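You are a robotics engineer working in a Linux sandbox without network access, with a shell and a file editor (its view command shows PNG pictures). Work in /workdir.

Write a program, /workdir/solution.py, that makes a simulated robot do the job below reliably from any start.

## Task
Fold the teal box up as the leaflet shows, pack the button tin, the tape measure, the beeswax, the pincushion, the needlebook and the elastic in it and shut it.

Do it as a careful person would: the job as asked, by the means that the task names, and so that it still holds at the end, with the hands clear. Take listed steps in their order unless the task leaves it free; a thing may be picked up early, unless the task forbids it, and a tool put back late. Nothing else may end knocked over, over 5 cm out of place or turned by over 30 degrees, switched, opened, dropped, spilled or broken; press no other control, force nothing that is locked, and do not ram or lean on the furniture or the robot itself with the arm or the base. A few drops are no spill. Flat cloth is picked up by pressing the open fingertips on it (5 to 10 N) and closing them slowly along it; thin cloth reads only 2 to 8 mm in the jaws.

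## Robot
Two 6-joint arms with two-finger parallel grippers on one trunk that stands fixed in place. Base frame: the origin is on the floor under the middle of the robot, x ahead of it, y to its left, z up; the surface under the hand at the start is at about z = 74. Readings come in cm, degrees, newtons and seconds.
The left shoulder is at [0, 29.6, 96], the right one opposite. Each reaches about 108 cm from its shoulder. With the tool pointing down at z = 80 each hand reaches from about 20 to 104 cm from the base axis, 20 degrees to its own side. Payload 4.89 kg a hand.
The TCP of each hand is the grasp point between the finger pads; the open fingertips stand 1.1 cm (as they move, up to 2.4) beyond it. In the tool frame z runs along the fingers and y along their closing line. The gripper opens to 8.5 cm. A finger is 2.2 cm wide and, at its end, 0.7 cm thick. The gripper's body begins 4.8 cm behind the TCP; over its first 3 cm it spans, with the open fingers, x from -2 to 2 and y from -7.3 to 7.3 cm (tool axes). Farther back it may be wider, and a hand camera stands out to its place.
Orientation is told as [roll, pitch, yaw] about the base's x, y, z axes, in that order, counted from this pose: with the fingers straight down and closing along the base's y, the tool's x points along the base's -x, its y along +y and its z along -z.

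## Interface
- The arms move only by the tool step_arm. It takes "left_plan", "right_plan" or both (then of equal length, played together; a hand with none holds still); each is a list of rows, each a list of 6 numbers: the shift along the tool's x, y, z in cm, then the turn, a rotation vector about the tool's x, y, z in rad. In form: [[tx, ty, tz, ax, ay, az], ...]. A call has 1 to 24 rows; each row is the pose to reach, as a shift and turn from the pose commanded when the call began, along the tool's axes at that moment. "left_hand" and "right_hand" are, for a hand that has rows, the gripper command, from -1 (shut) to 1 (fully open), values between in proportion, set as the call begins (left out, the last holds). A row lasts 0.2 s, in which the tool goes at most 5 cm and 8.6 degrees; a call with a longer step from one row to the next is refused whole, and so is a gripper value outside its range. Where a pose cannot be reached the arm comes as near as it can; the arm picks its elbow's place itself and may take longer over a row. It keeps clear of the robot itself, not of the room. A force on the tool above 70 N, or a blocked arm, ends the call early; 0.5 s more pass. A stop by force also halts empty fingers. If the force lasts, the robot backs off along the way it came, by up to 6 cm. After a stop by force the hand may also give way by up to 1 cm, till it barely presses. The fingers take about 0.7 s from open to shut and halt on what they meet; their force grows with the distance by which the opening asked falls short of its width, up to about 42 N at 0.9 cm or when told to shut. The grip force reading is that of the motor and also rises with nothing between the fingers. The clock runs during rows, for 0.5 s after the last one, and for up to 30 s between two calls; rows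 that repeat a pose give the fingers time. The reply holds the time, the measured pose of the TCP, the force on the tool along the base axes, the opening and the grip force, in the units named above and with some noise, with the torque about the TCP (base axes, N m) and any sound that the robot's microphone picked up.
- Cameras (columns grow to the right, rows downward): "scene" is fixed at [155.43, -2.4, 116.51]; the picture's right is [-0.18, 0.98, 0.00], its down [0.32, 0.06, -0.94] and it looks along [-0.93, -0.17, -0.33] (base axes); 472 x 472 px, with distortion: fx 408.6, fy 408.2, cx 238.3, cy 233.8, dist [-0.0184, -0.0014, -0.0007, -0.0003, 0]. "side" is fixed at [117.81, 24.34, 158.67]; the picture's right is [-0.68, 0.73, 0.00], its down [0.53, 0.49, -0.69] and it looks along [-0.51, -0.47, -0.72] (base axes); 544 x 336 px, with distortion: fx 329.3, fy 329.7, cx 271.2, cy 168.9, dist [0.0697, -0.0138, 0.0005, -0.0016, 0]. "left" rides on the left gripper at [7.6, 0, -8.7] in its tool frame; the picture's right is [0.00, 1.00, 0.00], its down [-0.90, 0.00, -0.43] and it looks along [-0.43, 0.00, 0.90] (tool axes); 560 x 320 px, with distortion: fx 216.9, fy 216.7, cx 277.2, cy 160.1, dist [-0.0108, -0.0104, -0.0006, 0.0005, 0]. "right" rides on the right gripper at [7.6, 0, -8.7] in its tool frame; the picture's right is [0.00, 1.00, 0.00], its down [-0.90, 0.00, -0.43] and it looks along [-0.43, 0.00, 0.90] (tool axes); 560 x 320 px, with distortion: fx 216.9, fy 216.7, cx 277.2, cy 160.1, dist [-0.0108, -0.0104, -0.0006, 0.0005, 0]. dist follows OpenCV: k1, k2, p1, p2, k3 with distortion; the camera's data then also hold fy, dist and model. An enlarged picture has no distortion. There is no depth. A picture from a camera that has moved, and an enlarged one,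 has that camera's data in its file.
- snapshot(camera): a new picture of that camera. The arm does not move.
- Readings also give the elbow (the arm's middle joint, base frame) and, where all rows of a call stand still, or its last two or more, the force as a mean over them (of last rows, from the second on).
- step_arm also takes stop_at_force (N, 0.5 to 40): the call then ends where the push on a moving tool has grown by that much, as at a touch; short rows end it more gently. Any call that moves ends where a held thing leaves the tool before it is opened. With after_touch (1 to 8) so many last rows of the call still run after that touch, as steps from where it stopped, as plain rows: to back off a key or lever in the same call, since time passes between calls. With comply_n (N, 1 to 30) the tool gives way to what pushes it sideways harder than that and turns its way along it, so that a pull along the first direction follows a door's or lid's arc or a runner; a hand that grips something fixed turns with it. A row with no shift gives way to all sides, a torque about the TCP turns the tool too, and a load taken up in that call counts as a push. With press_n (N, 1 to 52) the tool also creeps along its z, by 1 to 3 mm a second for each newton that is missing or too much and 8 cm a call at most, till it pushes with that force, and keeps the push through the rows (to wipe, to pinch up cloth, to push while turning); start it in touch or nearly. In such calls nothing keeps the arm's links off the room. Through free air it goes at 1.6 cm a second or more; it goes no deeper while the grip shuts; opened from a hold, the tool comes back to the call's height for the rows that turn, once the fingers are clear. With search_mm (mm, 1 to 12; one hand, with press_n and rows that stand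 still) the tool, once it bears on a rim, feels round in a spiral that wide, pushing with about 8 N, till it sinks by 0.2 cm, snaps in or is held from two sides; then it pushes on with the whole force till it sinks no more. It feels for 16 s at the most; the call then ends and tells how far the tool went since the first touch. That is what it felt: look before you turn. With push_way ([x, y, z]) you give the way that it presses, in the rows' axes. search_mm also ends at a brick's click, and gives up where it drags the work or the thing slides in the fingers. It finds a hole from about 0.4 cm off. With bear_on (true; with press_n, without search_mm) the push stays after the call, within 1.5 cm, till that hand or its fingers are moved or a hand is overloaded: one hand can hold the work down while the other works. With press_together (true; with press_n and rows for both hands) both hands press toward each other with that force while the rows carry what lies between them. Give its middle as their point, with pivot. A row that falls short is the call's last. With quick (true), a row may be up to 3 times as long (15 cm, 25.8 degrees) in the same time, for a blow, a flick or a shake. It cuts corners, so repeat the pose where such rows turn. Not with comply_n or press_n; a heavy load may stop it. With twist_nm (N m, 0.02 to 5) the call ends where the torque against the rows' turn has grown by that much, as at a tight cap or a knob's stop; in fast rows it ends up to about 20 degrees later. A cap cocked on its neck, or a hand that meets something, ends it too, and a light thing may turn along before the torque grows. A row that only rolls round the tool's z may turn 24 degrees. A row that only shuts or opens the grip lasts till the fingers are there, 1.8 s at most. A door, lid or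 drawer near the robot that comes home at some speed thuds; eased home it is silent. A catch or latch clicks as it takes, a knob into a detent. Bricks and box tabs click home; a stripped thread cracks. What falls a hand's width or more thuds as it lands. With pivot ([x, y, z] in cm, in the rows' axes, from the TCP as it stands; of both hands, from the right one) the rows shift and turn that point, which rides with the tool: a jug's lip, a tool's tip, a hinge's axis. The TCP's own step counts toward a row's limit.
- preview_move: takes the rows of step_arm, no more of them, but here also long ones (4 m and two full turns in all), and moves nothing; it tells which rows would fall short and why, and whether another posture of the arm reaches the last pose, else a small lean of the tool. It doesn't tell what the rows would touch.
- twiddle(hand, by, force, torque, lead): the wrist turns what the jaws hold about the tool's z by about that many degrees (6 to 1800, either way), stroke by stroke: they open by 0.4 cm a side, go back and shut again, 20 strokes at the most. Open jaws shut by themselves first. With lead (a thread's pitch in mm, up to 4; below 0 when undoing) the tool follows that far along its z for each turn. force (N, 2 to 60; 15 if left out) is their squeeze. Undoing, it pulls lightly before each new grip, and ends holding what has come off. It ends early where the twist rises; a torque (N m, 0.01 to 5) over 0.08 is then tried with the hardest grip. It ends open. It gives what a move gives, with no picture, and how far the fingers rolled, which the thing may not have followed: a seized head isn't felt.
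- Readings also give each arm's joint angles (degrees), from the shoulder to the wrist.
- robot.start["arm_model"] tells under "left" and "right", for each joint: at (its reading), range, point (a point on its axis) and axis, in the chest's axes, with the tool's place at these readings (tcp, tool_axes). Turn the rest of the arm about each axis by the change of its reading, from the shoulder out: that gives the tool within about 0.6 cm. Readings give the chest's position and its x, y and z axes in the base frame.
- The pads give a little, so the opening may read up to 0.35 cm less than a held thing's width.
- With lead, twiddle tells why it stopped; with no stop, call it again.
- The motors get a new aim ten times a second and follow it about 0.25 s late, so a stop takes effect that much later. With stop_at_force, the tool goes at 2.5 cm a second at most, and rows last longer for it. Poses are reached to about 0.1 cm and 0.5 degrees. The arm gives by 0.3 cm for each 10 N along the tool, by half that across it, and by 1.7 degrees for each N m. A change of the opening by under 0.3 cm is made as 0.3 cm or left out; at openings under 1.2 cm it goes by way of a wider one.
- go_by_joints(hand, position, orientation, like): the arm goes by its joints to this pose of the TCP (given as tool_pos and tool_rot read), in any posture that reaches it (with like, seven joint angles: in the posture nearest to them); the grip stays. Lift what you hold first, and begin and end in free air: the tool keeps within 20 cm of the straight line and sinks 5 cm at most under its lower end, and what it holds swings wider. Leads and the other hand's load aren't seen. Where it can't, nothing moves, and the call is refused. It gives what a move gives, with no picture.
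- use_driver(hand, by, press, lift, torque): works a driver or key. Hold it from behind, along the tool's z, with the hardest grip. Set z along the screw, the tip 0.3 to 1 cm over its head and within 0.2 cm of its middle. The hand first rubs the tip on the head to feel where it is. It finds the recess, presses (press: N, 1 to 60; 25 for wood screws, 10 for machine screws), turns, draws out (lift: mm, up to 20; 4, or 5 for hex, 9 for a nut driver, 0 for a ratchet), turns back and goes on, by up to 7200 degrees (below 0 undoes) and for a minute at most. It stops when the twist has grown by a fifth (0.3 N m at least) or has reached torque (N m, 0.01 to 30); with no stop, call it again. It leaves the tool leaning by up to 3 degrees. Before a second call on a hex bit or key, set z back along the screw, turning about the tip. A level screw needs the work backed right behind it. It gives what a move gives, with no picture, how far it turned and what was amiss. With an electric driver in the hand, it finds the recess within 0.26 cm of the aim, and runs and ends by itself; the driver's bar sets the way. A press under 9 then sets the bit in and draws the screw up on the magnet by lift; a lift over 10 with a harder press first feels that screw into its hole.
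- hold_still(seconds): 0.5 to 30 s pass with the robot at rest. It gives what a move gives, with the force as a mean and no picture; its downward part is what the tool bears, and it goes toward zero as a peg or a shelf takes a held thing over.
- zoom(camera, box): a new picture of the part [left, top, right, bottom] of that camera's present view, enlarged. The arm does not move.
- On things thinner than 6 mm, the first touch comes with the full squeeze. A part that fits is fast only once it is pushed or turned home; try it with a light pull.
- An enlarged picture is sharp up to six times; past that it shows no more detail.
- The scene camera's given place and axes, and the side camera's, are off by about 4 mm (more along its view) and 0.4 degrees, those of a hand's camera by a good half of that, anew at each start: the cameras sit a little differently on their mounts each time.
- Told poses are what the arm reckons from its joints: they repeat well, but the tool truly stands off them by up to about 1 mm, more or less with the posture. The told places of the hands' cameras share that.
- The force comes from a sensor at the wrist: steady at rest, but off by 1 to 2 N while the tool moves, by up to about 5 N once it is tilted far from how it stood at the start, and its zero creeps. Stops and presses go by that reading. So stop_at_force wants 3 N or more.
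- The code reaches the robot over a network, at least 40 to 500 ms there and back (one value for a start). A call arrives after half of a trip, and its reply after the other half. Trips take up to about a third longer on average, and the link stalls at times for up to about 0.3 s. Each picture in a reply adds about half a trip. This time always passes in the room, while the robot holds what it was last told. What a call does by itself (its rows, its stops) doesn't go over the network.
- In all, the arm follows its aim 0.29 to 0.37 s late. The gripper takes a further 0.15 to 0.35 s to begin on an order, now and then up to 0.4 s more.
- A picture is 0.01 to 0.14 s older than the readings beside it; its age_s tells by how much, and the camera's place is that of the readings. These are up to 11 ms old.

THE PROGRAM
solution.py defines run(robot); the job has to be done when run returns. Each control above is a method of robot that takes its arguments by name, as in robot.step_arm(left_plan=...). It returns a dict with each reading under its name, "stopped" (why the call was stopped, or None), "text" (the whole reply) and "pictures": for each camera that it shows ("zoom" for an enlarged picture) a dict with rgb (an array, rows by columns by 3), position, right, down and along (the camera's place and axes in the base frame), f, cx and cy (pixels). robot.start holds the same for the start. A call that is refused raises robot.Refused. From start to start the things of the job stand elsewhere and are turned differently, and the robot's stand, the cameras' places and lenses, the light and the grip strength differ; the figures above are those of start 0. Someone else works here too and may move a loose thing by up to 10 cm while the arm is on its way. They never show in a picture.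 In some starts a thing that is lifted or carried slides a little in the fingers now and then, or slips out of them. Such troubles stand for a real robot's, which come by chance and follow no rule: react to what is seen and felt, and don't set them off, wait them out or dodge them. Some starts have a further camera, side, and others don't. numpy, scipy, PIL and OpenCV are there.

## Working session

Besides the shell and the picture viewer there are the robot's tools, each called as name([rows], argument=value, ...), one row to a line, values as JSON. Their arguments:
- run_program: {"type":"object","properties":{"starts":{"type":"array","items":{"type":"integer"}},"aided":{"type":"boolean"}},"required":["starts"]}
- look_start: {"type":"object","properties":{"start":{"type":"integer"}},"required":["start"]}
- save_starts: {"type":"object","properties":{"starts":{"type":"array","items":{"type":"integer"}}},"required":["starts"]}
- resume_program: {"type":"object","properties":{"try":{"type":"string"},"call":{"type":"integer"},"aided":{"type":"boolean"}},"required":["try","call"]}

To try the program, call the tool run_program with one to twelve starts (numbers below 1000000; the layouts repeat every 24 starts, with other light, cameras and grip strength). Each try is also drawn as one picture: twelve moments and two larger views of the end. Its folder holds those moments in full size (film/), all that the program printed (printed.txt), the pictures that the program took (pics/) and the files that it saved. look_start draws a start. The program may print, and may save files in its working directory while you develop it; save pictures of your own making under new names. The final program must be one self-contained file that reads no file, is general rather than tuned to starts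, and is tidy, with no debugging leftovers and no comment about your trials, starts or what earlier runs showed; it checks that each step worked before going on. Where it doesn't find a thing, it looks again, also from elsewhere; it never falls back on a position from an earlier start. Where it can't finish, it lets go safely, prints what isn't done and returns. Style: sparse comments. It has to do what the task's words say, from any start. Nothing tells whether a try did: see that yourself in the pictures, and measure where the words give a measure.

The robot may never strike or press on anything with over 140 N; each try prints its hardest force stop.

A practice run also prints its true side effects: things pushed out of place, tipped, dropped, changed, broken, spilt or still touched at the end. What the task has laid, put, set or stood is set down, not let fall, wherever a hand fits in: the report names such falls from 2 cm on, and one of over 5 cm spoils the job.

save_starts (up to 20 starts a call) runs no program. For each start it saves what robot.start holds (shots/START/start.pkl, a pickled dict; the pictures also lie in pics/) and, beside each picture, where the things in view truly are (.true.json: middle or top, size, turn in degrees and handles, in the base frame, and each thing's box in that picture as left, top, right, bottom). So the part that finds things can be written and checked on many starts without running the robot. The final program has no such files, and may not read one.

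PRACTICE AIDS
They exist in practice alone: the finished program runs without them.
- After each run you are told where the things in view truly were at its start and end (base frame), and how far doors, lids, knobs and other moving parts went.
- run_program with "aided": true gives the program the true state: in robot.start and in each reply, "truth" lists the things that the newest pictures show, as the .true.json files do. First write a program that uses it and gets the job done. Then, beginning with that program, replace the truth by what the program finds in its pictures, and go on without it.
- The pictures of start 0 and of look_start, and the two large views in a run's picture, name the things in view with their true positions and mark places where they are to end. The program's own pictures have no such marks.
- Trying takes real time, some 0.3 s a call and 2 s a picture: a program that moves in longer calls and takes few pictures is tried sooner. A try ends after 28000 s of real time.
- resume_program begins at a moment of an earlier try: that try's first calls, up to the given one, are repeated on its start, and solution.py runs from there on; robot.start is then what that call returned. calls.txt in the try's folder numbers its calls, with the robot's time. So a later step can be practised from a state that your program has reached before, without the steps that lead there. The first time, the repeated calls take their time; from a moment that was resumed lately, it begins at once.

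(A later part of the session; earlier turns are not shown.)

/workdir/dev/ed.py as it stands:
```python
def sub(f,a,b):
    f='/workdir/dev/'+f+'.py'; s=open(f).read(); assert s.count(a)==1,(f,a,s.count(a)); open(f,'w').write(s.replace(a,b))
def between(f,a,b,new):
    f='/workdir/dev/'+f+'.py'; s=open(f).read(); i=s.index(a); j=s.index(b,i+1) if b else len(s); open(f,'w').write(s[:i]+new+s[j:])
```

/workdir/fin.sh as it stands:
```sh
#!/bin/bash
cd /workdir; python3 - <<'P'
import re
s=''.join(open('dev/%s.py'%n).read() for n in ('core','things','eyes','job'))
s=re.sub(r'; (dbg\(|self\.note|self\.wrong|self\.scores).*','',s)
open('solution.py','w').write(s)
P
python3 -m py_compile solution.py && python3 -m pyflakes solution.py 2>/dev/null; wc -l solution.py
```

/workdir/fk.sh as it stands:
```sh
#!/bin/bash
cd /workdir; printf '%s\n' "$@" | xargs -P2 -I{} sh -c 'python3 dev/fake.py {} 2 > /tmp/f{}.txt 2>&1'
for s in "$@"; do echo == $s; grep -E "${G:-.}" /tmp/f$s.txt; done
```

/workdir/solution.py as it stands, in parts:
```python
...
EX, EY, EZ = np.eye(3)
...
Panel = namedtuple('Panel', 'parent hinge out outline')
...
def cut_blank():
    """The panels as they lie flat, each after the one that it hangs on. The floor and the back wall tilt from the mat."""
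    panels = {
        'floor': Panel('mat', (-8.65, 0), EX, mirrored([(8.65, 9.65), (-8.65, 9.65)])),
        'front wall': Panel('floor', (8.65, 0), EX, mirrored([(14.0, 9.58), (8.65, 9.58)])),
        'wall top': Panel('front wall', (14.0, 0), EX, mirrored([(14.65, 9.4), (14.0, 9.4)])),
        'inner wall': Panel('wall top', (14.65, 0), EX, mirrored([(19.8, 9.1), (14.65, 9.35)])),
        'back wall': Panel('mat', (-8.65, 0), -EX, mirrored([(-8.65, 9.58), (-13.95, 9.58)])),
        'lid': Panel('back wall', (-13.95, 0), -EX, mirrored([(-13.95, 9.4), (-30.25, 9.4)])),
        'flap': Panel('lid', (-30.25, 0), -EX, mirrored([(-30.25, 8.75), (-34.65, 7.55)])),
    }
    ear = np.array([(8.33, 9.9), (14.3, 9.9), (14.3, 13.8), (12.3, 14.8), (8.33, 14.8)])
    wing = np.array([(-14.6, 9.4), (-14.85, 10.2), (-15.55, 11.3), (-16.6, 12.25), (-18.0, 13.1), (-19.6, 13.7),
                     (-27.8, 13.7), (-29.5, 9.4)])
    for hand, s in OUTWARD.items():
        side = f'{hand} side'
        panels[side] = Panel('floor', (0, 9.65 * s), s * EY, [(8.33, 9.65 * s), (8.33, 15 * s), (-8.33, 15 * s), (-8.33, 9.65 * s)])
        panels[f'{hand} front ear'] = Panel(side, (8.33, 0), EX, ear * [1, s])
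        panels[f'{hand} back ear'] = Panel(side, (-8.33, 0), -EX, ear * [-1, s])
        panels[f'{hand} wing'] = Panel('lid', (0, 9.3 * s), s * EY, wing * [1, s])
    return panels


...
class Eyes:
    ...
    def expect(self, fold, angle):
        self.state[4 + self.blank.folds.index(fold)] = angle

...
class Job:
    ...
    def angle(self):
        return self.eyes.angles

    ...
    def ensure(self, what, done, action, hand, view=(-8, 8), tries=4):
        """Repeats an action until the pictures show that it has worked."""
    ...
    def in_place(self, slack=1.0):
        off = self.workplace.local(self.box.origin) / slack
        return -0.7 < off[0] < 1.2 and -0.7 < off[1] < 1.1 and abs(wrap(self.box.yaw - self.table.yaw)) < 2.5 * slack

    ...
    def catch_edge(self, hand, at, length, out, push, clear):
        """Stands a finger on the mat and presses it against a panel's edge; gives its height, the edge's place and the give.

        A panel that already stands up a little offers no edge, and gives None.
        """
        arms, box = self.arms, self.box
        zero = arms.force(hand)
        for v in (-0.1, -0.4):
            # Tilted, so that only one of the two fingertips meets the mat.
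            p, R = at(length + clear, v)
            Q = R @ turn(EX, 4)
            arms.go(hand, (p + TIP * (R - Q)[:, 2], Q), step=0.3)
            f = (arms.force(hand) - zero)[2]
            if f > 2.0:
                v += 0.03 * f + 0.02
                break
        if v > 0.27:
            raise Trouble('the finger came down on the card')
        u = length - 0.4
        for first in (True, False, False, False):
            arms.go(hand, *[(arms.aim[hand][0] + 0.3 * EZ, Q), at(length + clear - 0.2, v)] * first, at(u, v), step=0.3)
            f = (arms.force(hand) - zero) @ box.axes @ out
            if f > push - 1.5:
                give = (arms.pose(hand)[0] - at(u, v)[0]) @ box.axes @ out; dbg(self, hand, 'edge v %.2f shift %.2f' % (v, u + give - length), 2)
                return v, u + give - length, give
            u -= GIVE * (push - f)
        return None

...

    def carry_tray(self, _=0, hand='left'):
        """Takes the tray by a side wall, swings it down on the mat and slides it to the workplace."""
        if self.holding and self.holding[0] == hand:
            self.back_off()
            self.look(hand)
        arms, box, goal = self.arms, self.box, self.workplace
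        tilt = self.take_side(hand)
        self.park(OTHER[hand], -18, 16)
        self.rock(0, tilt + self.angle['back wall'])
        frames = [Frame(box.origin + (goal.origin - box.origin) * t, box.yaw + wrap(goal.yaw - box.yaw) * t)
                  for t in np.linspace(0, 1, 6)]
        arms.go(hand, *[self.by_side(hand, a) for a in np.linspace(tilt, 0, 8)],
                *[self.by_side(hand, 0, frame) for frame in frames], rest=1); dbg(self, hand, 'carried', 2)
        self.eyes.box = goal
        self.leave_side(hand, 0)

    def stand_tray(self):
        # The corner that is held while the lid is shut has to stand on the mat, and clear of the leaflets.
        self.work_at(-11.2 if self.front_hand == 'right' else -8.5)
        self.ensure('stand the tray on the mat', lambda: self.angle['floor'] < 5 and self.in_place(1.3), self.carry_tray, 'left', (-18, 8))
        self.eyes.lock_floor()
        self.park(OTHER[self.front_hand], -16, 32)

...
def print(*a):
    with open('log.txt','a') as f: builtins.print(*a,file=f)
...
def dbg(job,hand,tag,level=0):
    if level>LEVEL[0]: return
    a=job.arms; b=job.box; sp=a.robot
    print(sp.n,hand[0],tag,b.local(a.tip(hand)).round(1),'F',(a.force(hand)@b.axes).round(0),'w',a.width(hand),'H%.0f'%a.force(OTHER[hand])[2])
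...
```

```bash
cd /workdir; python3 - <<'P'
import sys; sys.path.insert(0,'dev')
from ed import *
sub('job',"if v > 0.27:","if v > 0.35:")
P
./fin.sh; grep -n 'dbg\|truth\|pickle\|open(\|imwrite\|self\.note\|self\.wrong\|self\.scores' solution.py; awk 'length>130{print FILENAME": "FNR": "length}' solution.py; grep -n '#' solution.py; python3 - <<'P'
import ast,re
s=open('/workdir/solution.py').read(); t=ast.parse(s)
names=[n.name for n in ast.walk(t) if isinstance(n,(ast.FunctionDef,ast.ClassDef))]+[x.id for n in t.body if isinstance(n,ast.Assign) for tt in n.targets for x in ast.walk(tt) if isinstance(x,ast.Name)]
print([n for n in set(names) if len(re.findall(r'\b%s\b'%n,s))<2])
P
cat dev/things.py
```

```text
1582 solution.py
1092:        dbg(self, hand, 'under', 2)
solution.py: 305: 132
solution.py: 1273: 139
199:                # Card that slides between the fingers counts as a lost hold; the way goes on.
280:# The box's shape
371:# Pictures
528:    # The mat and the flat blank
561:    # Fitting the card's shape to a picture
669:    # The things
737:    # Moving about
854:    # Placing the blank
892:        # The blank is worked along the mat's free side, as near as leaves the arms room behind the lid and beside it.
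921:            # The card lags a little behind the fingers.
945:    # Folding
955:            # Tilted, so that only one of the two fingertips meets the mat.
1047:            # The finger rises as it goes, which carries the ear's tip over the slots in the floor.
1151:            # The tabs drag on the floor: pulling out and up works them toward their slots.
1271:        # The corner that is held while the lid is shut has to stand on the mat, and clear of the leaflets.
1277:    # Packing
1451:    # Shutting
1489:            # Only the fingertip goes behind the lid at first, so that the flap stays out of the fingers' links.
1492:            # A left hand keeps to the left, from under the right arm's elbow.
['run']


Thing = namedtuple('Thing', 'width length height spot yaw lean')
THINGS = {
    'button tin': Thing(4.6, 0, 1.9, (3.2, -5.3), 132, 29),
    'tape measure': Thing(4.6, 0, 1.7, (-0.45, -0.3), 172, 10),
    'beeswax': Thing(3.8, 0, 1.7, (0.9, 5.8), 246, 26),
    'pincushion': Thing(4.6, 0, 2.0, (4.4, 1.8), 171, 15),
    'needlebook': Thing(3.8, 5.6, 1.7, (-4.1, -4.85), 41, 25),
    'elastic': Thing(3.0, 5.6, 1.7, (-4.5, 3.8), 183, 8),
}
MAT = (87.0, 40.7)
Seen = namedtuple('Seen', 'point yaw')
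Grasp = namedtuple('Grasp', 'yaw lean span width')


def outline_of(name, seen):
    thing = THINGS[name]
    if thing.length:
        flat = np.array([[1, 1, 0], [-1, 1, 0], [-1, -1, 0], [1, -1, 0]]) * [thing.length / 2, thing.width / 2, 0]
    else:
        flat = np.array([[cosd(a), sind(a), 0] for a in range(0, 360, 15)]) * thing.width / 2
    return Frame(*seen).world(flat)


def distance_to(name, seen, points):
    outline = np.float32(outline_of(name, seen)[:, :2])
    return np.array([-cv2.pointPolygonTest(outline, (float(x), float(y)), True) for x, y, _ in points])
```

```bash
cd /workdir; python3 - <<'P'
import sys; sys.path.insert(0,'dev')
from ed import *
sub('job',"""        dbg(self, hand, 'under', 2)
        self.eyes.expect('front wall', 29)
""","""        self.eyes.expect('front wall', 29); dbg(self, hand, 'under', 2)
""")
sub('job',"""    def carry_tray(self, _=0, hand='left'):
        \"\"\"Takes the tray by a side wall, swings it down on the mat and slides it to the workplace.\"\"\"
        if self.holding""","""    def carry_tray(self):
        \"\"\"Takes the tray by a side wall, swings it down on the mat and slides it to the workplace.\"\"\"
        hand = 'left'
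        if self.holding""")
sub('job',"""        self.ensure('stand the tray on the mat', lambda: self.angle['floor'] < 5 and self.in_place(1.3), self.carry_tray, 'left', (-18, 8))
""","""        self.ensure('stand the tray on the mat', lambda: self.angle['floor'] < 5 and self.in_place(1.3),
                    lambda _: self.carry_tray(), 'left', (-18, 8))
""")
sub('eyes',"""        panels[side] = Panel('floor', (0, 9.65 * s), s * EY, [(8.33, 9.65 * s), (8.33, 15 * s), (-8.33, 15 * s), (-8.33, 9.65 * s)])
""","""        panels[side] = Panel('floor', (0, 9.65 * s), s * EY, wall * [1, s])
""")
sub('eyes',"""    ear = np.array(""","""    wall = np.array([(8.33, 9.65), (8.33, 15), (-8.33, 15), (-8.33, 9.65)])
    ear = np.array(""")
P
cat >> fin.sh <<'P'
python3 - <<'Q'
import dis,builtins,types,importlib.util
sp=importlib.util.spec_from_file_location('s','/workdir/solution.py'); m=importlib.util.module_from_spec(sp); sp.loader.exec_module(m)
def walk(c):
    for i in dis.get_instructions(c):
        if i.opname=='LOAD_GLOBAL' and not hasattr(m,i.argval) and not hasattr(builtins,i.argval): print('UNDEFINED',i.argval,c.co_name)
    for k in c.co_consts:
        if isinstance(k,types.CodeType): walk(k)
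walk(compile(open('/workdir/solution.py').read(),'s','exec'))
Q
P
G='Trying|Not done|NOREACH|TROUBLE|time|Error' ./fk.sh 6 17; ./fin.sh; grep -n 'dbg\|truth' solution.py; awk 'length>130' solution.py; diff <(cat dev/solution_058.py) solution.py | grep -c '^[<>]'
```

```text
== 6
time 656 calls 252
== 17
time 672 calls 256
1584 solution.py
257
```

run_program(starts=[2441,2404,2405,2406,2408,2409,2411,2412,2415,2416,2418,2419])

```text
start 2441: the program ran to its end; ended at 872 s after 373 calls; force stops 0; side effects: none; picture: runs/066_start2441/film.png
truly, at the start (base frame, cm): teal box middle [60.7, 26.5, 74.3], turned 103.0 degrees; button tin middle [101.1, 43.1, 75.9], turned -135.0 degrees; teal box inside top [60.5, 26.5, 74.4], turned 103.0 degrees; tape measure middle [88.4, 43.1, 75.8], turned -135.0 degrees; beeswax middle [88.4, 55.9, 75.8], turned -135.0 degrees; pincushion middle [94.8, 36.8, 75.9], turned -135.0 degrees; needlebook middle [94.8, 49.5, 75.8], turned -131.0 degrees; elastic middle [82.0, 49.5, 75.8], turned -138.0 degrees; helicopter leaflet middle [75.6, -7.7, 87.3], turned 45.0 degrees; teal box left back ear middle [52.6, 12.0, 74.3], turned to 0.0 degrees (shut 90.0, open 0.0); teal box left side middle [63.5, 14.5, 74.3], turned to -0.0 degrees (shut 90.0, open 0.0); teal box left lid wing middle [41.4, 10.4, 74.3], turned to 0.0 degrees (shut 90.0, open 0.0); teal box back wall middle [49.7, 23.9, 74.3], turned to -0.0 degrees (shut 90.0, open 0.0); teal box left front ear middle [74.5, 17.1, 74.3], turned to -0.0 degrees (shut 90.0, open 0.0); teal box lid middle [39.2, 21.5, 74.3], turned to -0.0 degrees (shut 90.0, open 0.0); teal box right back ear middle [46.9, 35.9, 74.3], turned to 0.0 degrees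 (shut 90.0, open 0.0)
truly, at the end (base frame, cm): teal box middle [52.4, 29.0, 74.3], turned 134.0 degrees; button tin middle [51.3, 35.6, 75.4], turned -59.0 degrees; teal box inside top [52.3, 28.9, 74.4], turned 134.0 degrees; tape measure middle [52.2, 29.5, 75.3], turned -101.0 degrees; beeswax middle [57.5, 25.5, 75.3], turned -171.0 degrees; pincushion middle [57.1, 31.1, 75.4], turned -99.0 degrees; needlebook middle [45.9, 29.8, 75.3], turned 3.0 degrees; elastic middle [52.0, 23.3, 75.3], turned -139.0 degrees; teal box right back ear middle [41.8, 28.0, 76.9], turned to 89.5 degrees (shut 90.0, open 0.0); teal box lid middle [51.9, 28.5, 79.4], turned to 93.5 degrees (shut 90.0, open 0.0); teal box right lid wing middle [45.8, 35.2, 77.3], turned to 93.7 degrees (shut 90.0, open 0.0); teal box back wall middle [46.2, 22.9, 76.9], turned to 87.7 degrees (shut 90.0, open 0.0); teal box right side middle [45.7, 35.9, 76.9], turned to 89.8 degrees (shut 90.0, open 0.0); teal box left back ear middle [51.2, 18.4, 76.9], turned to 89.7 degrees (shut 90.0, open 0.0); teal box left lid wing middle [58.4, 22.3, 77.3], turned to 97.0 degrees (shut 90.0, open 0.0); teal box left side middle [59.2, 22.1, 76.9], turned to 89.5 degrees (shut 90.0, open 0.0)
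truly, parts that move: teal box left back ear turns from 90 (shut) to 0 (open) degrees: 0 at the start, -42.2 to 168 on the way, 89.7 at the end; teal box left side turns from 90 (shut) to 0 (open) degrees: -0 at the start, -0 to 150.5 on the way, 89.5 at the end; teal box left lid wing turns from 90 (shut) to 0 (open) degrees: 0 at the start, 0 to 169.7 on the way, 97 at the end; teal box back wall turns from 90 (shut) to 0 (open) degrees: -0 at the start, -0 to 90.5 on the way, 87.7 at the end; teal box left front ear turns from 90 (shut) to 0 (open) degrees: -0 at the start, -42.3 to 167.3 on the way, 89.6 at the end; teal box lid turns from 90 (shut) to 0 (open) degrees: -0 at the start, -0.9 to 93.5 on the way, 93.5 at the end; teal box right back ear turns from 90 (shut) to 0 (open) degrees: 0 at the start, -51.8 to 168 on the way, 89.5 at the end; teal box right lid wing turns from 90 (shut) to 0 (open) degrees: 0 at the start, -0.1 to 163.4 on the way, 93.7 at the end
The box is folded, packed and shut.

start 2404: the program ran to its end; ended at 889 s after 360 calls; force stops 0; side effects: none; picture: runs/066_start2404/film.png
truly, at the start (base frame, cm): teal box middle [59.8, -23.9, 74.3], turned 115.0 degrees; button tin middle [102.0, -36.0, 75.9], turned -180.0 degrees; teal box inside top [59.7, -24.0, 74.5], turned 115.0 degrees; tape measure middle [93.0, -27.0, 75.8], turned -180.0 degrees; beeswax middle [102.0, -18.0, 75.8], turned -180.0 degrees; pincushion middle [93.0, -36.0, 75.9], turned -180.0 degrees; needlebook middle [102.0, -27.0, 75.8], turned -176.0 degrees; elastic middle [93.0, -18.0, 75.8], turned 177.0 degrees; helicopter leaflet middle [48.0, -53.9, 87.3], turned 0.0 degrees; teal box left back ear middle [54.7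, -39.8, 74.4], turned to 0.0 degrees (shut 90.0, open 0.0); teal box left side middle [64.9, -35.2, 74.4], turned to -0.0 degrees (shut 90.0, open 0.0); teal box left lid wing middle [44.1, -43.5, 74.4], turned to 0.0 degrees (shut 90.0, open 0.0); teal box back wall middle [49.5, -28.6, 74.4], turned to 0.1 degrees (shut 90.0, open 0.0); teal box lid middle [39.7, -33.1, 74.4], turned to 0.0 degrees (shut 90.0, open 0.0); teal box right front ear middle [65.0, -8.1, 74.3], turned to 0.1 degrees (shut 90.0, open 0.0); teal box left front ear middle [75.2, -30.5, 74.4], turned to -0.0 degrees (shut 90.0, open 0.0)
truly, at the end (base frame, cm): teal box middle [60.2, -14.6, 74.3], turned 89.0 degrees; button tin middle [63.6, -20.4, 75.4], turned 166.0 degrees; teal box inside top [60.1, -14.6, 74.4], turned 89.0 degrees; tape measure middle [60.2, -15.0, 75.3], turned 176.0 degrees; beeswax middle [61.4, -8.7, 75.3], turned -129.0 degrees; pincushion middle [64.5, -13.0, 75.4], turned -137.0 degrees; needlebook middle [55.9, -19.5, 75.3], turned 40.0 degrees; elastic middle [55.9, -10.9, 75.3], turned 179.0 degrees; teal box left back ear middle [51.8, -21.3, 76.9], turned to 89.7 degrees (shut 90.0, open 0.0); teal box lid middle [59.5, -14.6, 79.4], turned to 93.5 degrees (shut 90.0, open 0.0); teal box left lid wing middle [59.7, -23.6, 77.3], turned to 96.6 degrees (shut 90.0, open 0.0); teal box back wall middle [51.5, -14.5, 76.9], turned to 87.7 degrees (shut 90.0, open 0.0); teal box left side middle [60.1, -24.3, 76.9], turned to 89.5 degrees (shut 90.0, open 0.0); teal box right back ear middle [52.0, -7.9, 76.9], turned to 89.5 degrees (shut 90.0, open 0.0); teal box wall top middle [68.6, -14.7, 79.6], turned to 82.2 degrees (shut 90.0, open 0.0); teal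 box left front ear middle [68.5, -21.5, 76.9], turned to 89.6 degrees (shut 90.0, open 0.0)
truly, parts that move: teal box left back ear turns from 90 (shut) to 0 (open) degrees: 0 at the start, -59.7 to 168.9 on the way, 89.7 at the end; teal box left side turns from 90 (shut) to 0 (open) degrees: -0 at the start, -0 to 155.3 on the way, 89.5 at the end; teal box left lid wing turns from 90 (shut) to 0 (open) degrees: 0 at the start, 0 to 168.6 on the way, 96.6 at the end; teal box back wall turns from 90 (shut) to 0 (open) degrees: 0.1 at the start, -0 to 90.5 on the way, 87.7 at the end; teal box lid turns from 90 (shut) to 0 (open) degrees: 0 at the start, -1.2 to 93.5 on the way, 93.5 at the end; teal box right front ear turns from 90 (shut) to 0 (open) degrees: 0.1 at the start, -45.7 to 169.4 on the way, 89.6 at the end; teal box left front ear turns from 90 (shut) to 0 (open) degrees: -0 at the start, -59.7 to 169.3 on the way, 89.6 at the end; teal box right side turns from 90 (shut) to 0 (open) degrees: 0.1 at the start, -2.1 to 151.3 on the way, 91.3 at the end
pack the needlebook: it is not where it was
The box is folded, packed and shut.

start 2405: the program ran to its end; ended at 811 s after 358 calls; force stops 0; side effects: none; picture: runs/066_start2405/film.png
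truly, at the start (base frame, cm): teal box middle [63.2, -16.9, 74.3], turned 102.0 degrees; button tin middle [102.0, -36.0, 75.9], turned 180.0 degrees; teal box inside top [63.1, -16.9, 74.4], turned 102.0 degrees; tape measure middle [93.0, -27.0, 75.8], turned 180.0 degrees; beeswax middle [102.0, -18.0, 75.8], turned 180.0 degrees; pincushion middle [93.0, -36.0, 75.9], turned 180.0 degrees; needlebook middle [102.0, -27.1, 75.8], turned -176.0 degrees; elastic middle [93.0, -18.0, 75.8], turned 177.0 degrees; helicopter leaflet middle [48.0, -53.9, 87.3], turned 0.0 degrees; teal box right side middle [60.6, -4.9, 74.3], turned to 0.0 degrees (shut 90.0, open 0.0); teal box right back ear middle [49.6, -7.2, 74.3], turned to 0.0 degrees (shut 90.0, open 0.0); teal box right front ear middle [71.7, -2.5, 74.3], turned to -0.0 degrees (shut 90.0, open 0.0); lower rotor middle [62.5, -67.3, 74.7], turned 0.0 degrees; helicopter frame middle [56.5, -73.5, 75.8], turned 0.0 degrees; teal box right lid wing middle [38.9, -10.6, 74.3], turned to 0.0 degrees (shut 90.0, open 0.0); teal box left back ear middle [54.8, -31.3, 74.3], turned to 0.0 degrees (shut 90.0, open 0.0)
truly, at the end (base frame, cm): teal box middle [60.3, -14.2, 74.3], turned 90.0 degrees; button tin middle [63.8, -19.7, 75.4], turned 171.0 degrees; teal box inside top [60.1, -14.2, 74.4], turned 90.0 degrees; tape measure middle [60.3, -14.6, 75.3], turned 177.0 degrees; beeswax middle [61.4, -8.4, 75.3], turned -128.0 degrees; pincushion middle [65.0, -12.4, 75.4], turned -136.0 degrees; needlebook middle [56.4, -19.0, 75.3], turned 42.0 degrees; elastic middle [56.0, -10.3, 75.3], turned -178.0 degrees; teal box left back ear middle [52.0, -21.0, 77.0], turned to 89.5 degrees (shut 90.0,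 open 0.0); teal box lid middle [59.6, -14.2, 79.5], turned to 92.6 degrees (shut 90.0, open 0.0); teal box left lid wing middle [60.0, -23.0, 77.5], turned to 99.1 degrees (shut 90.0, open 0.0); teal box back wall middle [51.5, -14.2, 76.9], turned to 87.7 degrees (shut 90.0, open 0.0); teal box left side middle [60.4, -23.8, 76.9], turned to 89.3 degrees (shut 90.0, open 0.0); teal box right back ear middle [51.9, -7.5, 76.9], turned to 89.5 degrees (shut 90.0, open 0.0); teal box wall top middle [68.7, -14.1, 79.6], turned to 83.5 degrees (shut 90.0, open 0.0); teal box left front ear middle [68.7, -20.9, 77.0], turned to 89.6 degrees (shut 90.0, open 0.0)
truly, parts that move: teal box right side turns from 90 (shut) to 0 (open) degrees: 0 at the start, -1.4 to 153 on the way, 90.2 at the end; teal box right back ear turns from 90 (shut) to 0 (open) degrees: 0 at the start, -51.7 to 167.9 on the way, 89.5 at the end; teal box right front ear turns from 90 (shut) to 0 (open) degrees: -0 at the start, -51.8 to 166 on the way, 89.6 at the end; teal box right lid wing turns from 90 (shut) to 0 (open) degrees: 0 at the start, -3.1 to 165.6 on the way, 95.2 at the end; teal box left back ear turns from 90 (shut) to 0 (open) degrees: 0 at the start, -65.1 to 167.9 on the way, 89.5 at the end; teal box back wall turns from 90 (shut) to 0 (open) degrees: -0 at the start, -0 to 90.5 on the way, 87.7 at the end; teal box lid turns from 90 (shut) to 0 (open) degrees: 0 at the start, -1.1 to 92.6 on the way, 92.6 at the end; teal box left side turns from 90 (shut) to 0 (open) degrees: 0 at the start, 0 to 156.9 on the way, 89.3 at the end
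The box is folded, packed and shut.

start 2406: the program ran to its end; ended at 878 s after 364 calls; force stops 0; side effects: none; picture: runs/066_start2406/film.png
truly, at the start (base frame, cm): teal box middle [62.8, -22.0, 74.3], turned 105.0 degrees; button tin middle [102.0, -36.0, 75.9], turned -180.0 degrees; teal box inside top [62.7, -22.0, 74.4], turned 105.0 degrees; tape measure middle [93.0, -27.0, 75.8], turned -180.0 degrees; beeswax middle [102.0, -18.0, 75.8], turned -180.0 degrees; pincushion middle [93.0, -36.0, 75.9], turned -180.0 degrees; needlebook middle [102.0, -27.0, 75.8], turned -176.0 degrees; elastic middle [93.0, -18.0, 75.8], turned 177.0 degrees; helicopter leaflet middle [48.0, -53.9, 87.3], turned 0.0 degrees; teal box left lid wing middle [44.1, -38.7, 74.3], turned to 0.0 degrees (shut 90.0, open 0.0); teal box left back ear middle [55.2, -36.8, 74.3], turned to 0.0 degrees (shut 90.0, open 0.0); teal box lid middle [41.5, -27.8, 74.3], turned to 0.0 degrees (shut 90.0, open 0.0); teal box lid flap middle [31.5, -30.5, 74.3], turned to 0.0 degrees (shut 90.0, open 0.0); teal box back wall middle [51.9, -24.9, 74.3], turned to -0.0 degrees (shut 90.0, open 0.0); teal box left side middle [66.1, -33.9, 74.3], turned to 0.0 degrees (shut 90.0, open 0.0); teal box right lid wing middle [38.2, -17.0, 74.3], turned to 0.0 degrees (shut 90.0, open 0.0)
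truly, at the end (base frame, cm): teal box middle [60.7, -14.2, 74.3], turned 90.0 degrees; button tin middle [64.1, -19.7, 75.4], turned 171.0 degrees; teal box inside top [60.5, -14.2, 74.4], turned 90.0 degrees; tape measure middle [60.6, -14.5, 75.3], turned 177.0 degrees; beeswax middle [61.8, -8.1, 75.3], turned -128.0 degrees; pincushion middle [65.0, -12.2, 75.4], turned 179.0 degrees; needlebook middle [56.7, -19.0, 75.3], turned 41.0 degrees; elastic middle [56.3, -10.4, 75.3], turned -176.0 degrees; teal box left back ear middle [52.4, -21.0, 76.9], turned to 89.5 degrees (shut 90.0, open 0.0); teal box lid middle [60.0, -14.2, 79.4], turned to 93.7 degrees (shut 90.0, open 0.0); teal box left lid wing middle [60.3, -23.2, 77.3], turned to 96.3 degrees (shut 90.0, open 0.0); teal box back wall middle [51.9, -14.3, 76.9], turned to 87.7 degrees (shut 90.0, open 0.0); teal box left side middle [60.7, -23.9, 76.9], turned to 89.5 degrees (shut 90.0, open 0.0); teal box right back ear middle [52.3, -7.6, 76.9], turned to 89.5 degrees (shut 90.0, open 0.0); teal box wall top middle [69.0, -14.2, 79.6], turned to 84.8 degrees (shut 90.0, open 0.0); teal box left front ear middle [69.1, -20.9, 76.9], turned to 89.6 degrees (shut 90.0, open 0.0)
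truly, parts that move: teal box left lid wing turns from 90 (shut) to 0 (open) degrees: 0 at the start, 0 to 167.8 on the way, 96.3 at the end; teal box left back ear turns from 90 (shut) to 0 (open) degrees: 0 at the start, -61.5 to 166.8 on the way, 89.5 at the end; teal box lid turns from 90 (shut) to 0 (open) degrees: 0 at the start, -1 to 93.7 on the way, 93.7 at the end; teal box lid flap turns from 90 (shut) to 0 (open) degrees: 0 at the start, 0 to 104 on the way, 86.1 at the end; teal box back wall turns from 90 (shut) to 0 (open) degrees: -0 at the start, -0 to 90.5 on the way, 87.7 at the end; teal box left side turns from 90 (shut) to 0 (open) degrees: 0 at the start, 0 to 155.8 on the way, 89.5 at the end; teal box right lid wing turns from 90 (shut) to 0 (open) degrees: 0 at the start, -2.3 to 164.6 on the way, 94.8 at the end; teal box right side turns from 90 (shut) to 0 (open) degrees: 0 at the start, -1.2 to 152.9 on the way, 90.4 at the end
pack the pincushion: stopped in row 7 (right hand): the held thing left the tool; the commanded pose is now the measured one
The box is folded, packed and shut.

start 2408: the program ran to its end; ended at 851 s after 366 calls; force stops 0; side effects: none; picture: runs/066_start2408/film.png
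truly, at the start (base frame, cm): teal box middle [68.4, -23.3, 74.3], turned 80.0 degrees; button tin middle [107.0, -36.0, 75.9], turned -180.0 degrees; teal box inside top [68.2, -23.3, 74.4], turned 80.0 degrees; tape measure middle [98.0, -27.0, 75.8], turned -180.0 degrees; beeswax middle [107.0, -18.0, 75.8], turned -180.0 degrees; pincushion middle [98.0, -36.0, 75.9], turned -180.0 degrees; needlebook middle [107.0, -27.0, 75.8], turned -176.0 degrees; elastic middle [98.0, -18.0, 75.8], turned 177.0 degrees; teal box right back ear middle [59.5, -9.2, 74.3], turned to 0.0 degrees (shut 90.0, open 0.0); teal box right lid wing middle [48.3, -8.2, 74.3], turned to 0.0 degrees (shut 90.0, open 0.0); teal box left lid wing middle [44.3, -30.4, 74.3], turned to 0.0 degrees (shut 90.0, open 0.0); helicopter leaflet middle [53.0, -53.9, 87.3], turned 0.0 degrees; teal box left back ear middle [55.1, -33.4, 74.3], turned to 0.0 degrees (shut 90.0, open 0.0); teal box lid middle [46.6, -19.4, 74.3], turned to 0.0 degrees (shut 90.0, open 0.0); teal box back wall middle [57.3, -21.3, 74.3], turned to -0.0 degrees (shut 90.0, open 0.0); teal box right side middle [70.6, -11.2, 74.3], turned to 0.0 degrees (shut 90.0, open 0.0)
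truly, at the end (base frame, cm): teal box middle [62.4, -14.3, 74.3], turned 90.0 degrees; button tin middle [66.0, -19.5, 75.4], turned 167.0 degrees; teal box inside top [62.2, -14.3, 74.4], turned 90.0 degrees; tape measure middle [62.3, -14.6, 75.3], turned 177.0 degrees; beeswax middle [63.4, -8.3, 75.3], turned -128.0 degrees; pincushion middle [66.9, -12.6, 75.4], turned -138.0 degrees; needlebook middle [57.7, -19.6, 75.3], turned 40.0 degrees; elastic middle [58.1, -10.5, 75.3], turned -177.0 degrees; teal box left back ear middle [54.0, -21.0, 77.0], turned to 89.5 degrees (shut 90.0, open 0.0); teal box lid middle [61.7, -14.2, 79.5], turned to 93.1 degrees (shut 90.0, open 0.0); teal box left lid wing middle [62.0, -23.2, 77.4], turned to 96.4 degrees (shut 90.0, open 0.0); teal box back wall middle [53.6, -14.2, 76.9], turned to 87.7 degrees (shut 90.0, open 0.0); teal box left side middle [62.4, -23.9, 76.9], turned to 89.4 degrees (shut 90.0, open 0.0); teal box right back ear middle [54.0, -7.5, 76.9], turned to 89.5 degrees (shut 90.0, open 0.0); teal box wall top middle [70.7, -14.3, 79.6], turned to 84.5 degrees (shut 90.0, open 0.0); teal box left front ear middle [70.7, -21.0, 77.0], turned to 89.6 degrees (shut 90.0, open 0.0)
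truly, parts that move: teal box right back ear turns from 90 (shut) to 0 (open) degrees: 0 at the start, -49.5 to 167.3 on the way, 89.5 at the end; teal box right lid wing turns from 90 (shut) to 0 (open) degrees: 0 at the start, -3.7 to 168 on the way, 96.3 at the end; teal box left lid wing turns from 90 (shut) to 0 (open) degrees: 0 at the start, 0 to 168.7 on the way, 96.4 at the end; teal box left back ear turns from 90 (shut) to 0 (open) degrees: 0 at the start, -71.5 to 166.7 on the way, 89.5 at the end; teal box lid turns from 90 (shut) to 0 (open) degrees: 0 at the start, -1 to 93.1 on the way, 93.1 at the end; teal box back wall turns from 90 (shut) to 0 (open) degrees: -0 at the start, -0 to 90.5 on the way, 87.7 at the end; teal box right side turns from 90 (shut) to 0 (open) degrees: 0 at the start, -2 to 152.3 on the way, 89.9 at the end; teal box right front ear turns from 90 (shut) to 0 (open) degrees: -0 at the start, -49.5 to 165.7 on the way, 89.6 at the end
The box is folded, packed and shut.

start 2409: the program ran to its end; ended at 915 s after 362 calls; force stops 0; side effects: none; picture: runs/066_start2409/film.png
truly, at the start (base frame, cm): teal box middle [61.5, -12.3, 74.3], turned 75.0 degrees; button tin middle [102.0, -31.0, 75.9], turned -180.0 degrees; teal box inside top [61.4, -12.2, 74.4], turned 75.0 degrees; tape measure middle [93.0, -22.0, 75.8], turned -180.0 degrees; beeswax middle [102.0, -13.0, 75.8], turned -180.0 degrees; pincushion middle [93.0, -31.0, 75.9], turned -180.0 degrees; needlebook middle [102.0, -22.0, 75.8], turned -176.0 degrees; elastic middle [93.0, -13.0, 75.8], turned 177.0 degrees; helicopter leaflet middle [48.0, -48.9, 87.3], turned 0.0 degrees; teal box right back ear middle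 [53.9, 2.5, 74.3], turned to 0.0 degrees (shut 90.0, open 0.0); teal box right side middle [64.8, -0.4, 74.3], turned to -0.0 degrees (shut 90.0, open 0.0); teal box right lid wing middle [42.8, 4.5, 74.3], turned to 0.0 degrees (shut 90.0, open 0.0); teal box back wall middle [50.6, -9.3, 74.3], turned to -0.0 degrees (shut 90.0, open 0.0); teal box lid middle [40.2, -6.5, 74.3], turned to -0.0 degrees (shut 90.0, open 0.0); lower rotor middle [62.5, -62.3, 74.7], turned 0.0 degrees; teal box right front ear middle [75.6, -3.4, 74.3], turned to -0.0 degrees (shut 90.0, open 0.0)
truly, at the end (base frame, cm): teal box middle [60.5, -9.6, 74.3], turned 90.0 degrees; button tin middle [63.7, -14.9, 75.4], turned -178.0 degrees; teal box inside top [60.4, -9.6, 74.4], turned 90.0 degrees; tape measure middle [60.5, -9.9, 75.3], turned 173.0 degrees; beeswax middle [61.6, -3.7, 75.3], turned -131.0 degrees; pincushion middle [65.1, -7.7, 75.4], turned -128.0 degrees; needlebook middle [56.3, -14.5, 75.3], turned 41.0 degrees; elastic middle [56.3, -5.8, 75.3], turned -178.0 degrees; teal box left back ear middle [52.2, -16.3, 76.9], turned to 89.5 degrees (shut 90.0, open 0.0); teal box lid middle [59.8, -9.6, 79.4], turned to 93.4 degrees (shut 90.0, open 0.0); teal box left lid wing middle [60.1, -18.5, 77.4], turned to 97.6 degrees (shut 90.0, open 0.0); teal box back wall middle [51.8, -9.5, 76.9], turned to 87.7 degrees (shut 90.0, open 0.0); teal box left side middle [60.5, -19.3, 76.9], turned to 89.5 degrees (shut 90.0, open 0.0); teal box right back ear middle [52.2, -2.8, 76.9], turned to 89.5 degrees (shut 90.0, open 0.0); teal box wall top middle [68.9, -9.6, 79.6], turned to 84.8 degrees (shut 90.0, open 0.0); teal box left front ear middle [68.8, -16.4,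 76.9], turned to 89.6 degrees (shut 90.0, open 0.0)
truly, parts that move: teal box right back ear turns from 90 (shut) to 0 (open) degrees: 0 at the start, -47.7 to 166.9 on the way, 89.5 at the end; teal box right side turns from 90 (shut) to 0 (open) degrees: -0 at the start, -1.5 to 151.8 on the way, 90.2 at the end; teal box right lid wing turns from 90 (shut) to 0 (open) degrees: 0 at the start, -2.2 to 164.7 on the way, 95.2 at the end; teal box back wall turns from 90 (shut) to 0 (open) degrees: -0 at the start, -0 to 90.5 on the way, 87.7 at the end; teal box lid turns from 90 (shut) to 0 (open) degrees: -0 at the start, -1.1 to 93.4 on the way, 93.4 at the end; teal box right front ear turns from 90 (shut) to 0 (open) degrees: -0 at the start, -47.7 to 167.1 on the way, 89.6 at the end; teal box front wall turns from 90 (shut) to 0 (open) degrees: -0 at the start, -0 to 90.5 on the way, 89.5 at the end; teal box left front ear turns from 90 (shut) to 0 (open) degrees: -0 at the start, -70.9 to 166.9 on the way, 89.6 at the end
The box is folded, packed and shut.

start 2411: the program ran to its end; ended at 802 s after 358 calls; force stops 0; side effects: none; picture: runs/066_start2411/film.png
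truly, at the start (base frame, cm): teal box middle [65.0, -25.2, 74.3], turned 106.0 degrees; button tin middle [102.0, -36.0, 75.9], turned -180.0 degrees; teal box inside top [64.8, -25.2, 74.5], turned 106.0 degrees; tape measure middle [93.0, -27.0, 75.8], turned -180.0 degrees; beeswax middle [102.0, -18.0, 75.8], turned -180.0 degrees; pincushion middle [93.0, -36.0, 75.9], turned -180.0 degrees; needlebook middle [102.0, -27.0, 75.8], turned -176.0 degrees; elastic middle [93.0, -18.0, 75.8], turned 177.0 degrees; helicopter leaflet middle [48.0, -53.9, 87.3], turned 0.0 degrees; teal box left lid wing middle [46.6, -42.3, 74.4], turned to 0.1 degrees (shut 90.0, open 0.0); teal box left back ear middle [57.7, -40.2, 74.4], turned to 0.0 degrees (shut 90.0, open 0.0); teal box lid middle [43.8, -31.4, 74.4], turned to 0.0 degrees (shut 90.0, open 0.0); teal box back wall middle [54.1, -28.4, 74.4], turned to 0.1 degrees (shut 90.0, open 0.0); teal box lid flap middle [33.9, -34.4, 74.4], turned to -0.0 degrees (shut 90.0, open 0.0); teal box left side middle [68.5, -37.0, 74.4], turned to -0.0 degrees (shut 90.0, open 0.0); lower rotor middle [62.5, -67.3, 74.7], turned 0.0 degrees
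truly, at the end (base frame, cm): teal box middle [60.1, -14.5, 74.3], turned 90.0 degrees; button tin middle [63.6, -20.0, 75.4], turned 170.0 degrees; teal box inside top [60.0, -14.5, 74.4], turned 90.0 degrees; tape measure middle [60.0, -14.7, 75.3], turned 172.0 degrees; beeswax middle [61.2, -8.4, 75.3], turned -128.0 degrees; pincushion middle [64.8, -12.6, 75.4], turned -127.0 degrees; needlebook middle [55.9, -19.3, 75.3], turned 40.0 degrees; elastic middle [55.8, -10.6, 75.3], turned -177.0 degrees; teal box left back ear middle [51.8, -21.2, 76.9], turned to 89.5 degrees (shut 90.0, open 0.0); teal box lid middle [59.4, -14.5, 79.4], turned to 93.6 degrees (shut 90.0, open 0.0); teal box left lid wing middle [59.7, -23.4, 77.3], turned to 96.0 degrees (shut 90.0, open 0.0); teal box back wall middle [51.4, -14.4, 76.9], turned to 87.7 degrees (shut 90.0, open 0.0); teal box left side middle [60.1, -24.1, 76.9], turned to 89.7 degrees (shut 90.0, open 0.0); teal box right back ear middle [51.8, -7.7, 76.9], turned to 89.5 degrees (shut 90.0, open 0.0); teal box wall top middle [68.5, -14.5, 79.6], turned to 83.6 degrees (shut 90.0, open 0.0); teal box left front ear middle [68.5, -21.2, 76.9], turned to 89.6 degrees (shut 90.0, open 0.0)
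truly, parts that move: teal box left lid wing turns from 90 (shut) to 0 (open) degrees: 0.1 at the start, 0.1 to 167.8 on the way, 96 at the end; teal box left back ear turns from 90 (shut) to 0 (open) degrees: 0 at the start, -67.8 to 168.2 on the way, 89.5 at the end; teal box lid turns from 90 (shut) to 0 (open) degrees: 0 at the start, -1 to 93.6 on the way, 93.6 at the end; teal box back wall turns from 90 (shut) to 0 (open) degrees: 0.1 at the start, -0 to 90.5 on the way, 87.7 at the end; teal box lid flap turns from 90 (shut) to 0 (open) degrees: -0 at the start, -0 to 104.4 on the way, 86.2 at the end; teal box left side turns from 90 (shut) to 0 (open) degrees: -0 at the start, -0 to 157.8 on the way, 89.7 at the end; teal box right side turns from 90 (shut) to 0 (open) degrees: 0.1 at the start, -1.2 to 152 on the way, 89.7 at the end; teal box right back ear turns from 90 (shut) to 0 (open) degrees: 0 at the start, -48.7 to 166.4 on the way, 89.5 at the end
pack the tape measure: stopped in row 5 (right hand): the held thing left the tool; the commanded pose is now the measured one
The box is folded, packed and shut.

start 2412: the program ran to its end; ended at 1135 s after 471 calls; force stops 0; side effects: none; picture: runs/066_start2412/film.png
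truly, at the start (base frame, cm): teal box middle [61.9, -18.3, 74.3], turned 67.0 degrees; button tin middle [102.0, -31.0, 75.9], turned 180.0 degrees; teal box inside top [61.7, -18.3, 74.4], turned 67.0 degrees; tape measure middle [93.0, -22.0, 75.8], turned 180.0 degrees; beeswax middle [102.0, -13.0, 75.8], turned 180.0 degrees; pincushion middle [93.0, -31.0, 75.9], turned 180.0 degrees; needlebook middle [102.0, -22.1, 75.8], turned -176.0 degrees; elastic middle [93.0, -13.0, 75.8], turned 177.0 degrees; helicopter leaflet middle [48.0, -48.9, 87.3], turned 0.0 degrees; teal box right lid wing middle [45.4, 0.7, 74.3], turned to 0.0 degrees (shut 90.0, open 0.0); teal box right back ear middle [56.2, -2.7, 74.3], turned to 0.0 degrees (shut 90.0, open 0.0); teal box left side middle [57.2, -29.7, 74.3], turned to 0.0 degrees (shut 90.0, open 0.0); teal box left front ear middle [67.6, -34.0, 74.3], turned to -0.0 degrees (shut 90.0, open 0.0); teal box left back ear middle [46.8, -25.4, 74.3], turned to 0.0 degrees (shut 90.0, open 0.0); teal box right side middle [66.6, -7.0, 74.3], turned to 0.0 degrees (shut 90.0, open 0.0); teal box front wall middle [72.3, -22.7, 74.3], turned to -0.0 degrees (shut 90.0, open 0.0)
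truly, at the end (base frame, cm): teal box middle [60.8, -9.2, 74.3], turned 90.0 degrees; button tin middle [64.0, -14.4, 75.4], turned 180.0 degrees; teal box inside top [60.6, -9.2, 74.4], turned 90.0 degrees; tape measure middle [60.7, -9.5, 75.3], turned 174.0 degrees; beeswax middle [61.9, -3.6, 75.3], turned -131.0 degrees; pincushion middle [65.5, -7.4, 75.4], turned -123.0 degrees; needlebook middle [57.1, -14.1, 75.3], turned 42.0 degrees; elastic middle [56.3, -5.5, 75.3], turned -177.0 degrees; teal box left back ear middle [52.5, -16.0, 77.0], turned to 89.6 degrees (shut 90.0, open 0.0); teal box lid middle [60.1, -9.2, 79.5], turned to 93.0 degrees (shut 90.0, open 0.0); teal box left lid wing middle [60.4, -18.1, 77.4], turned to 98.8 degrees (shut 90.0, open 0.0); teal box back wall middle [52.0, -9.2, 76.9], turned to 87.7 degrees (shut 90.0, open 0.0); teal box left side middle [60.8, -18.9, 76.9], turned to 89.4 degrees (shut 90.0, open 0.0); teal box right back ear middle [52.4, -2.5, 76.9], turned to 89.5 degrees (shut 90.0, open 0.0); teal box wall top middle [69.1, -9.2, 79.6], turned to 82.3 degrees (shut 90.0, open 0.0); teal box left front ear middle [69.1, -15.9, 77.0], turned to 89.6 degrees (shut 90.0, open 0.0)
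truly, parts that move: teal box right lid wing turns from 90 (shut) to 0 (open) degrees: 0 at the start, -1.6 to 165.1 on the way, 94.9 at the end; teal box right back ear turns from 90 (shut) to 0 (open) degrees: 0 at the start, -38.1 to 168.8 on the way, 89.5 at the end; teal box left side turns from 90 (shut) to 0 (open) degrees: 0 at the start, 0 to 153.5 on the way, 89.4 at the end; teal box left front ear turns from 90 (shut) to 0 (open) degrees: -0 at the start, -53.9 to 168.7 on the way, 89.6 at the end; teal box left back ear turns from 90 (shut) to 0 (open) degrees: 0 at the start, -53.9 to 166.4 on the way, 89.6 at the end; teal box right side turns from 90 (shut) to 0 (open) degrees: 0 at the start, -1.2 to 149.4 on the way, 90.4 at the end; teal box front wall turns from 90 (shut) to 0 (open) degrees: -0 at the start, -0 to 90.5 on the way, 89.5 at the end; teal box back wall turns from 90 (shut) to 0 (open) degrees: -0 at the start, -0 to 90.5 on the way, 87.7 at the end
Trying to fold the lid's wings and flap: could not fold the right wing
Trying to fold the lid's wings and flap: could not fold the right wing
The box is folded, packed and shut.

start 2415: the program ran to its end; ended at 830 s after 349 calls; force stops 0; side effects: none; picture: runs/066_start2415/film.png
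truly, at the start (base frame, cm): teal box middle [58.1, -23.9, 74.4], turned 83.0 degrees; button tin middle [102.0, -31.0, 75.9], turned 180.0 degrees; teal box inside top [57.9, -23.8, 74.5], turned 83.0 degrees; tape measure middle [93.0, -22.0, 75.8], turned 180.0 degrees; beeswax middle [102.0, -13.0, 75.8], turned 180.0 degrees; pincushion middle [93.0, -31.0, 75.9], turned 180.0 degrees; needlebook middle [102.0, -22.1, 75.8], turned -176.0 degrees; elastic middle [93.0, -13.0, 75.8], turned 177.0 degrees; helicopter leaflet middle [48.0, -48.9, 87.3], turned 0.0 degrees; teal box left side middle [56.6, -36.1, 74.4], turned to 0.2 degrees (shut 90.0, open 0.0); teal box left front ear middle [67.8, -37.4, 74.4], turned to 0.0 degrees (shut 90.0, open 0.0); teal box right back ear middle [48.3, -10.3, 74.3], turned to 0.0 degrees (shut 90.0, open 0.0); teal box right side middle [59.5, -11.6, 74.3], turned to 0.0 degrees (shut 90.0, open 0.0); lower rotor middle [62.5, -62.3, 74.7], turned 0.0 degrees; teal box left back ear middle [45.4, -34.7, 74.4], turned to 0.0 degrees (shut 90.0, open 0.0); teal box right front ear middle [70.7, -13.0, 74.3], turned to -0.0 degrees (shut 90.0, open 0.0)
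truly, at the end (base frame, cm): teal box middle [60.6, -9.4, 74.3], turned 91.0 degrees; button tin middle [63.8, -14.3, 75.4], turned 180.0 degrees; teal box inside top [60.5, -9.4, 74.4], turned 91.0 degrees; tape measure middle [60.4, -9.7, 75.3], turned 175.0 degrees; beeswax middle [61.7, -3.7, 75.3], turned -131.0 degrees; pincushion middle [65.2, -7.6, 75.4], turned -123.0 degrees; needlebook middle [56.7, -14.4, 75.3], turned 43.0 degrees; elastic middle [56.2, -5.6, 75.3], turned -176.0 degrees; teal box left back ear middle [52.4, -16.3, 76.9], turned to 89.5 degrees (shut 90.0, open 0.0); teal box lid middle [59.9, -9.4, 79.4], turned to 93.6 degrees (shut 90.0, open 0.0); teal box left lid wing middle [60.3, -18.4, 77.3], turned to 95.9 degrees (shut 90.0, open 0.0); teal box back wall middle [51.9, -9.5, 76.9], turned to 87.7 degrees (shut 90.0, open 0.0); teal box left side middle [60.8, -19.1, 76.9], turned to 89.5 degrees (shut 90.0, open 0.0); teal box right back ear middle [52.2, -2.8, 76.9], turned to 89.5 degrees (shut 90.0, open 0.0); teal box wall top middle [69.0, -9.3, 79.6], turned to 84.2 degrees (shut 90.0, open 0.0); teal box left front ear middle [69.1, -16.0, 76.9], turned to 89.6 degrees (shut 90.0, open 0.0)
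truly, parts that move: teal box left side turns from 90 (shut) to 0 (open) degrees: 0.2 at the start, 0.2 to 156.8 on the way, 89.5 at the end; teal box left front ear turns from 90 (shut) to 0 (open) degrees: 0 at the start, -64.9 to 166.6 on the way, 89.6 at the end; teal box right back ear turns from 90 (shut) to 0 (open) degrees: 0 at the start, -46 to 167.1 on the way, 89.5 at the end; teal box right side turns from 90 (shut) to 0 (open) degrees: 0 at the start, -1 to 151.4 on the way, 89.8 at the end; teal box left back ear turns from 90 (shut) to 0 (open) degrees: 0 at the start, -64.8 to 167.9 on the way, 89.5 at the end; teal box right front ear turns from 90 (shut) to 0 (open) degrees: -0 at the start, -46 to 167.1 on the way, 89.6 at the end; teal box right lid wing turns from 90 (shut) to 0 (open) degrees: 0.1 at the start, -1.3 to 165 on the way, 94.7 at the end; teal box front wall turns from 90 (shut) to 0 (open) degrees: -0 at the start, -0 to 90.5 on the way, 89.5 at the end
The box is folded, packed and shut.

start 2416: the program ran to its end; ended at 959 s after 371 calls; force stops 0; side effects: none; picture: runs/066_start2416/film.png
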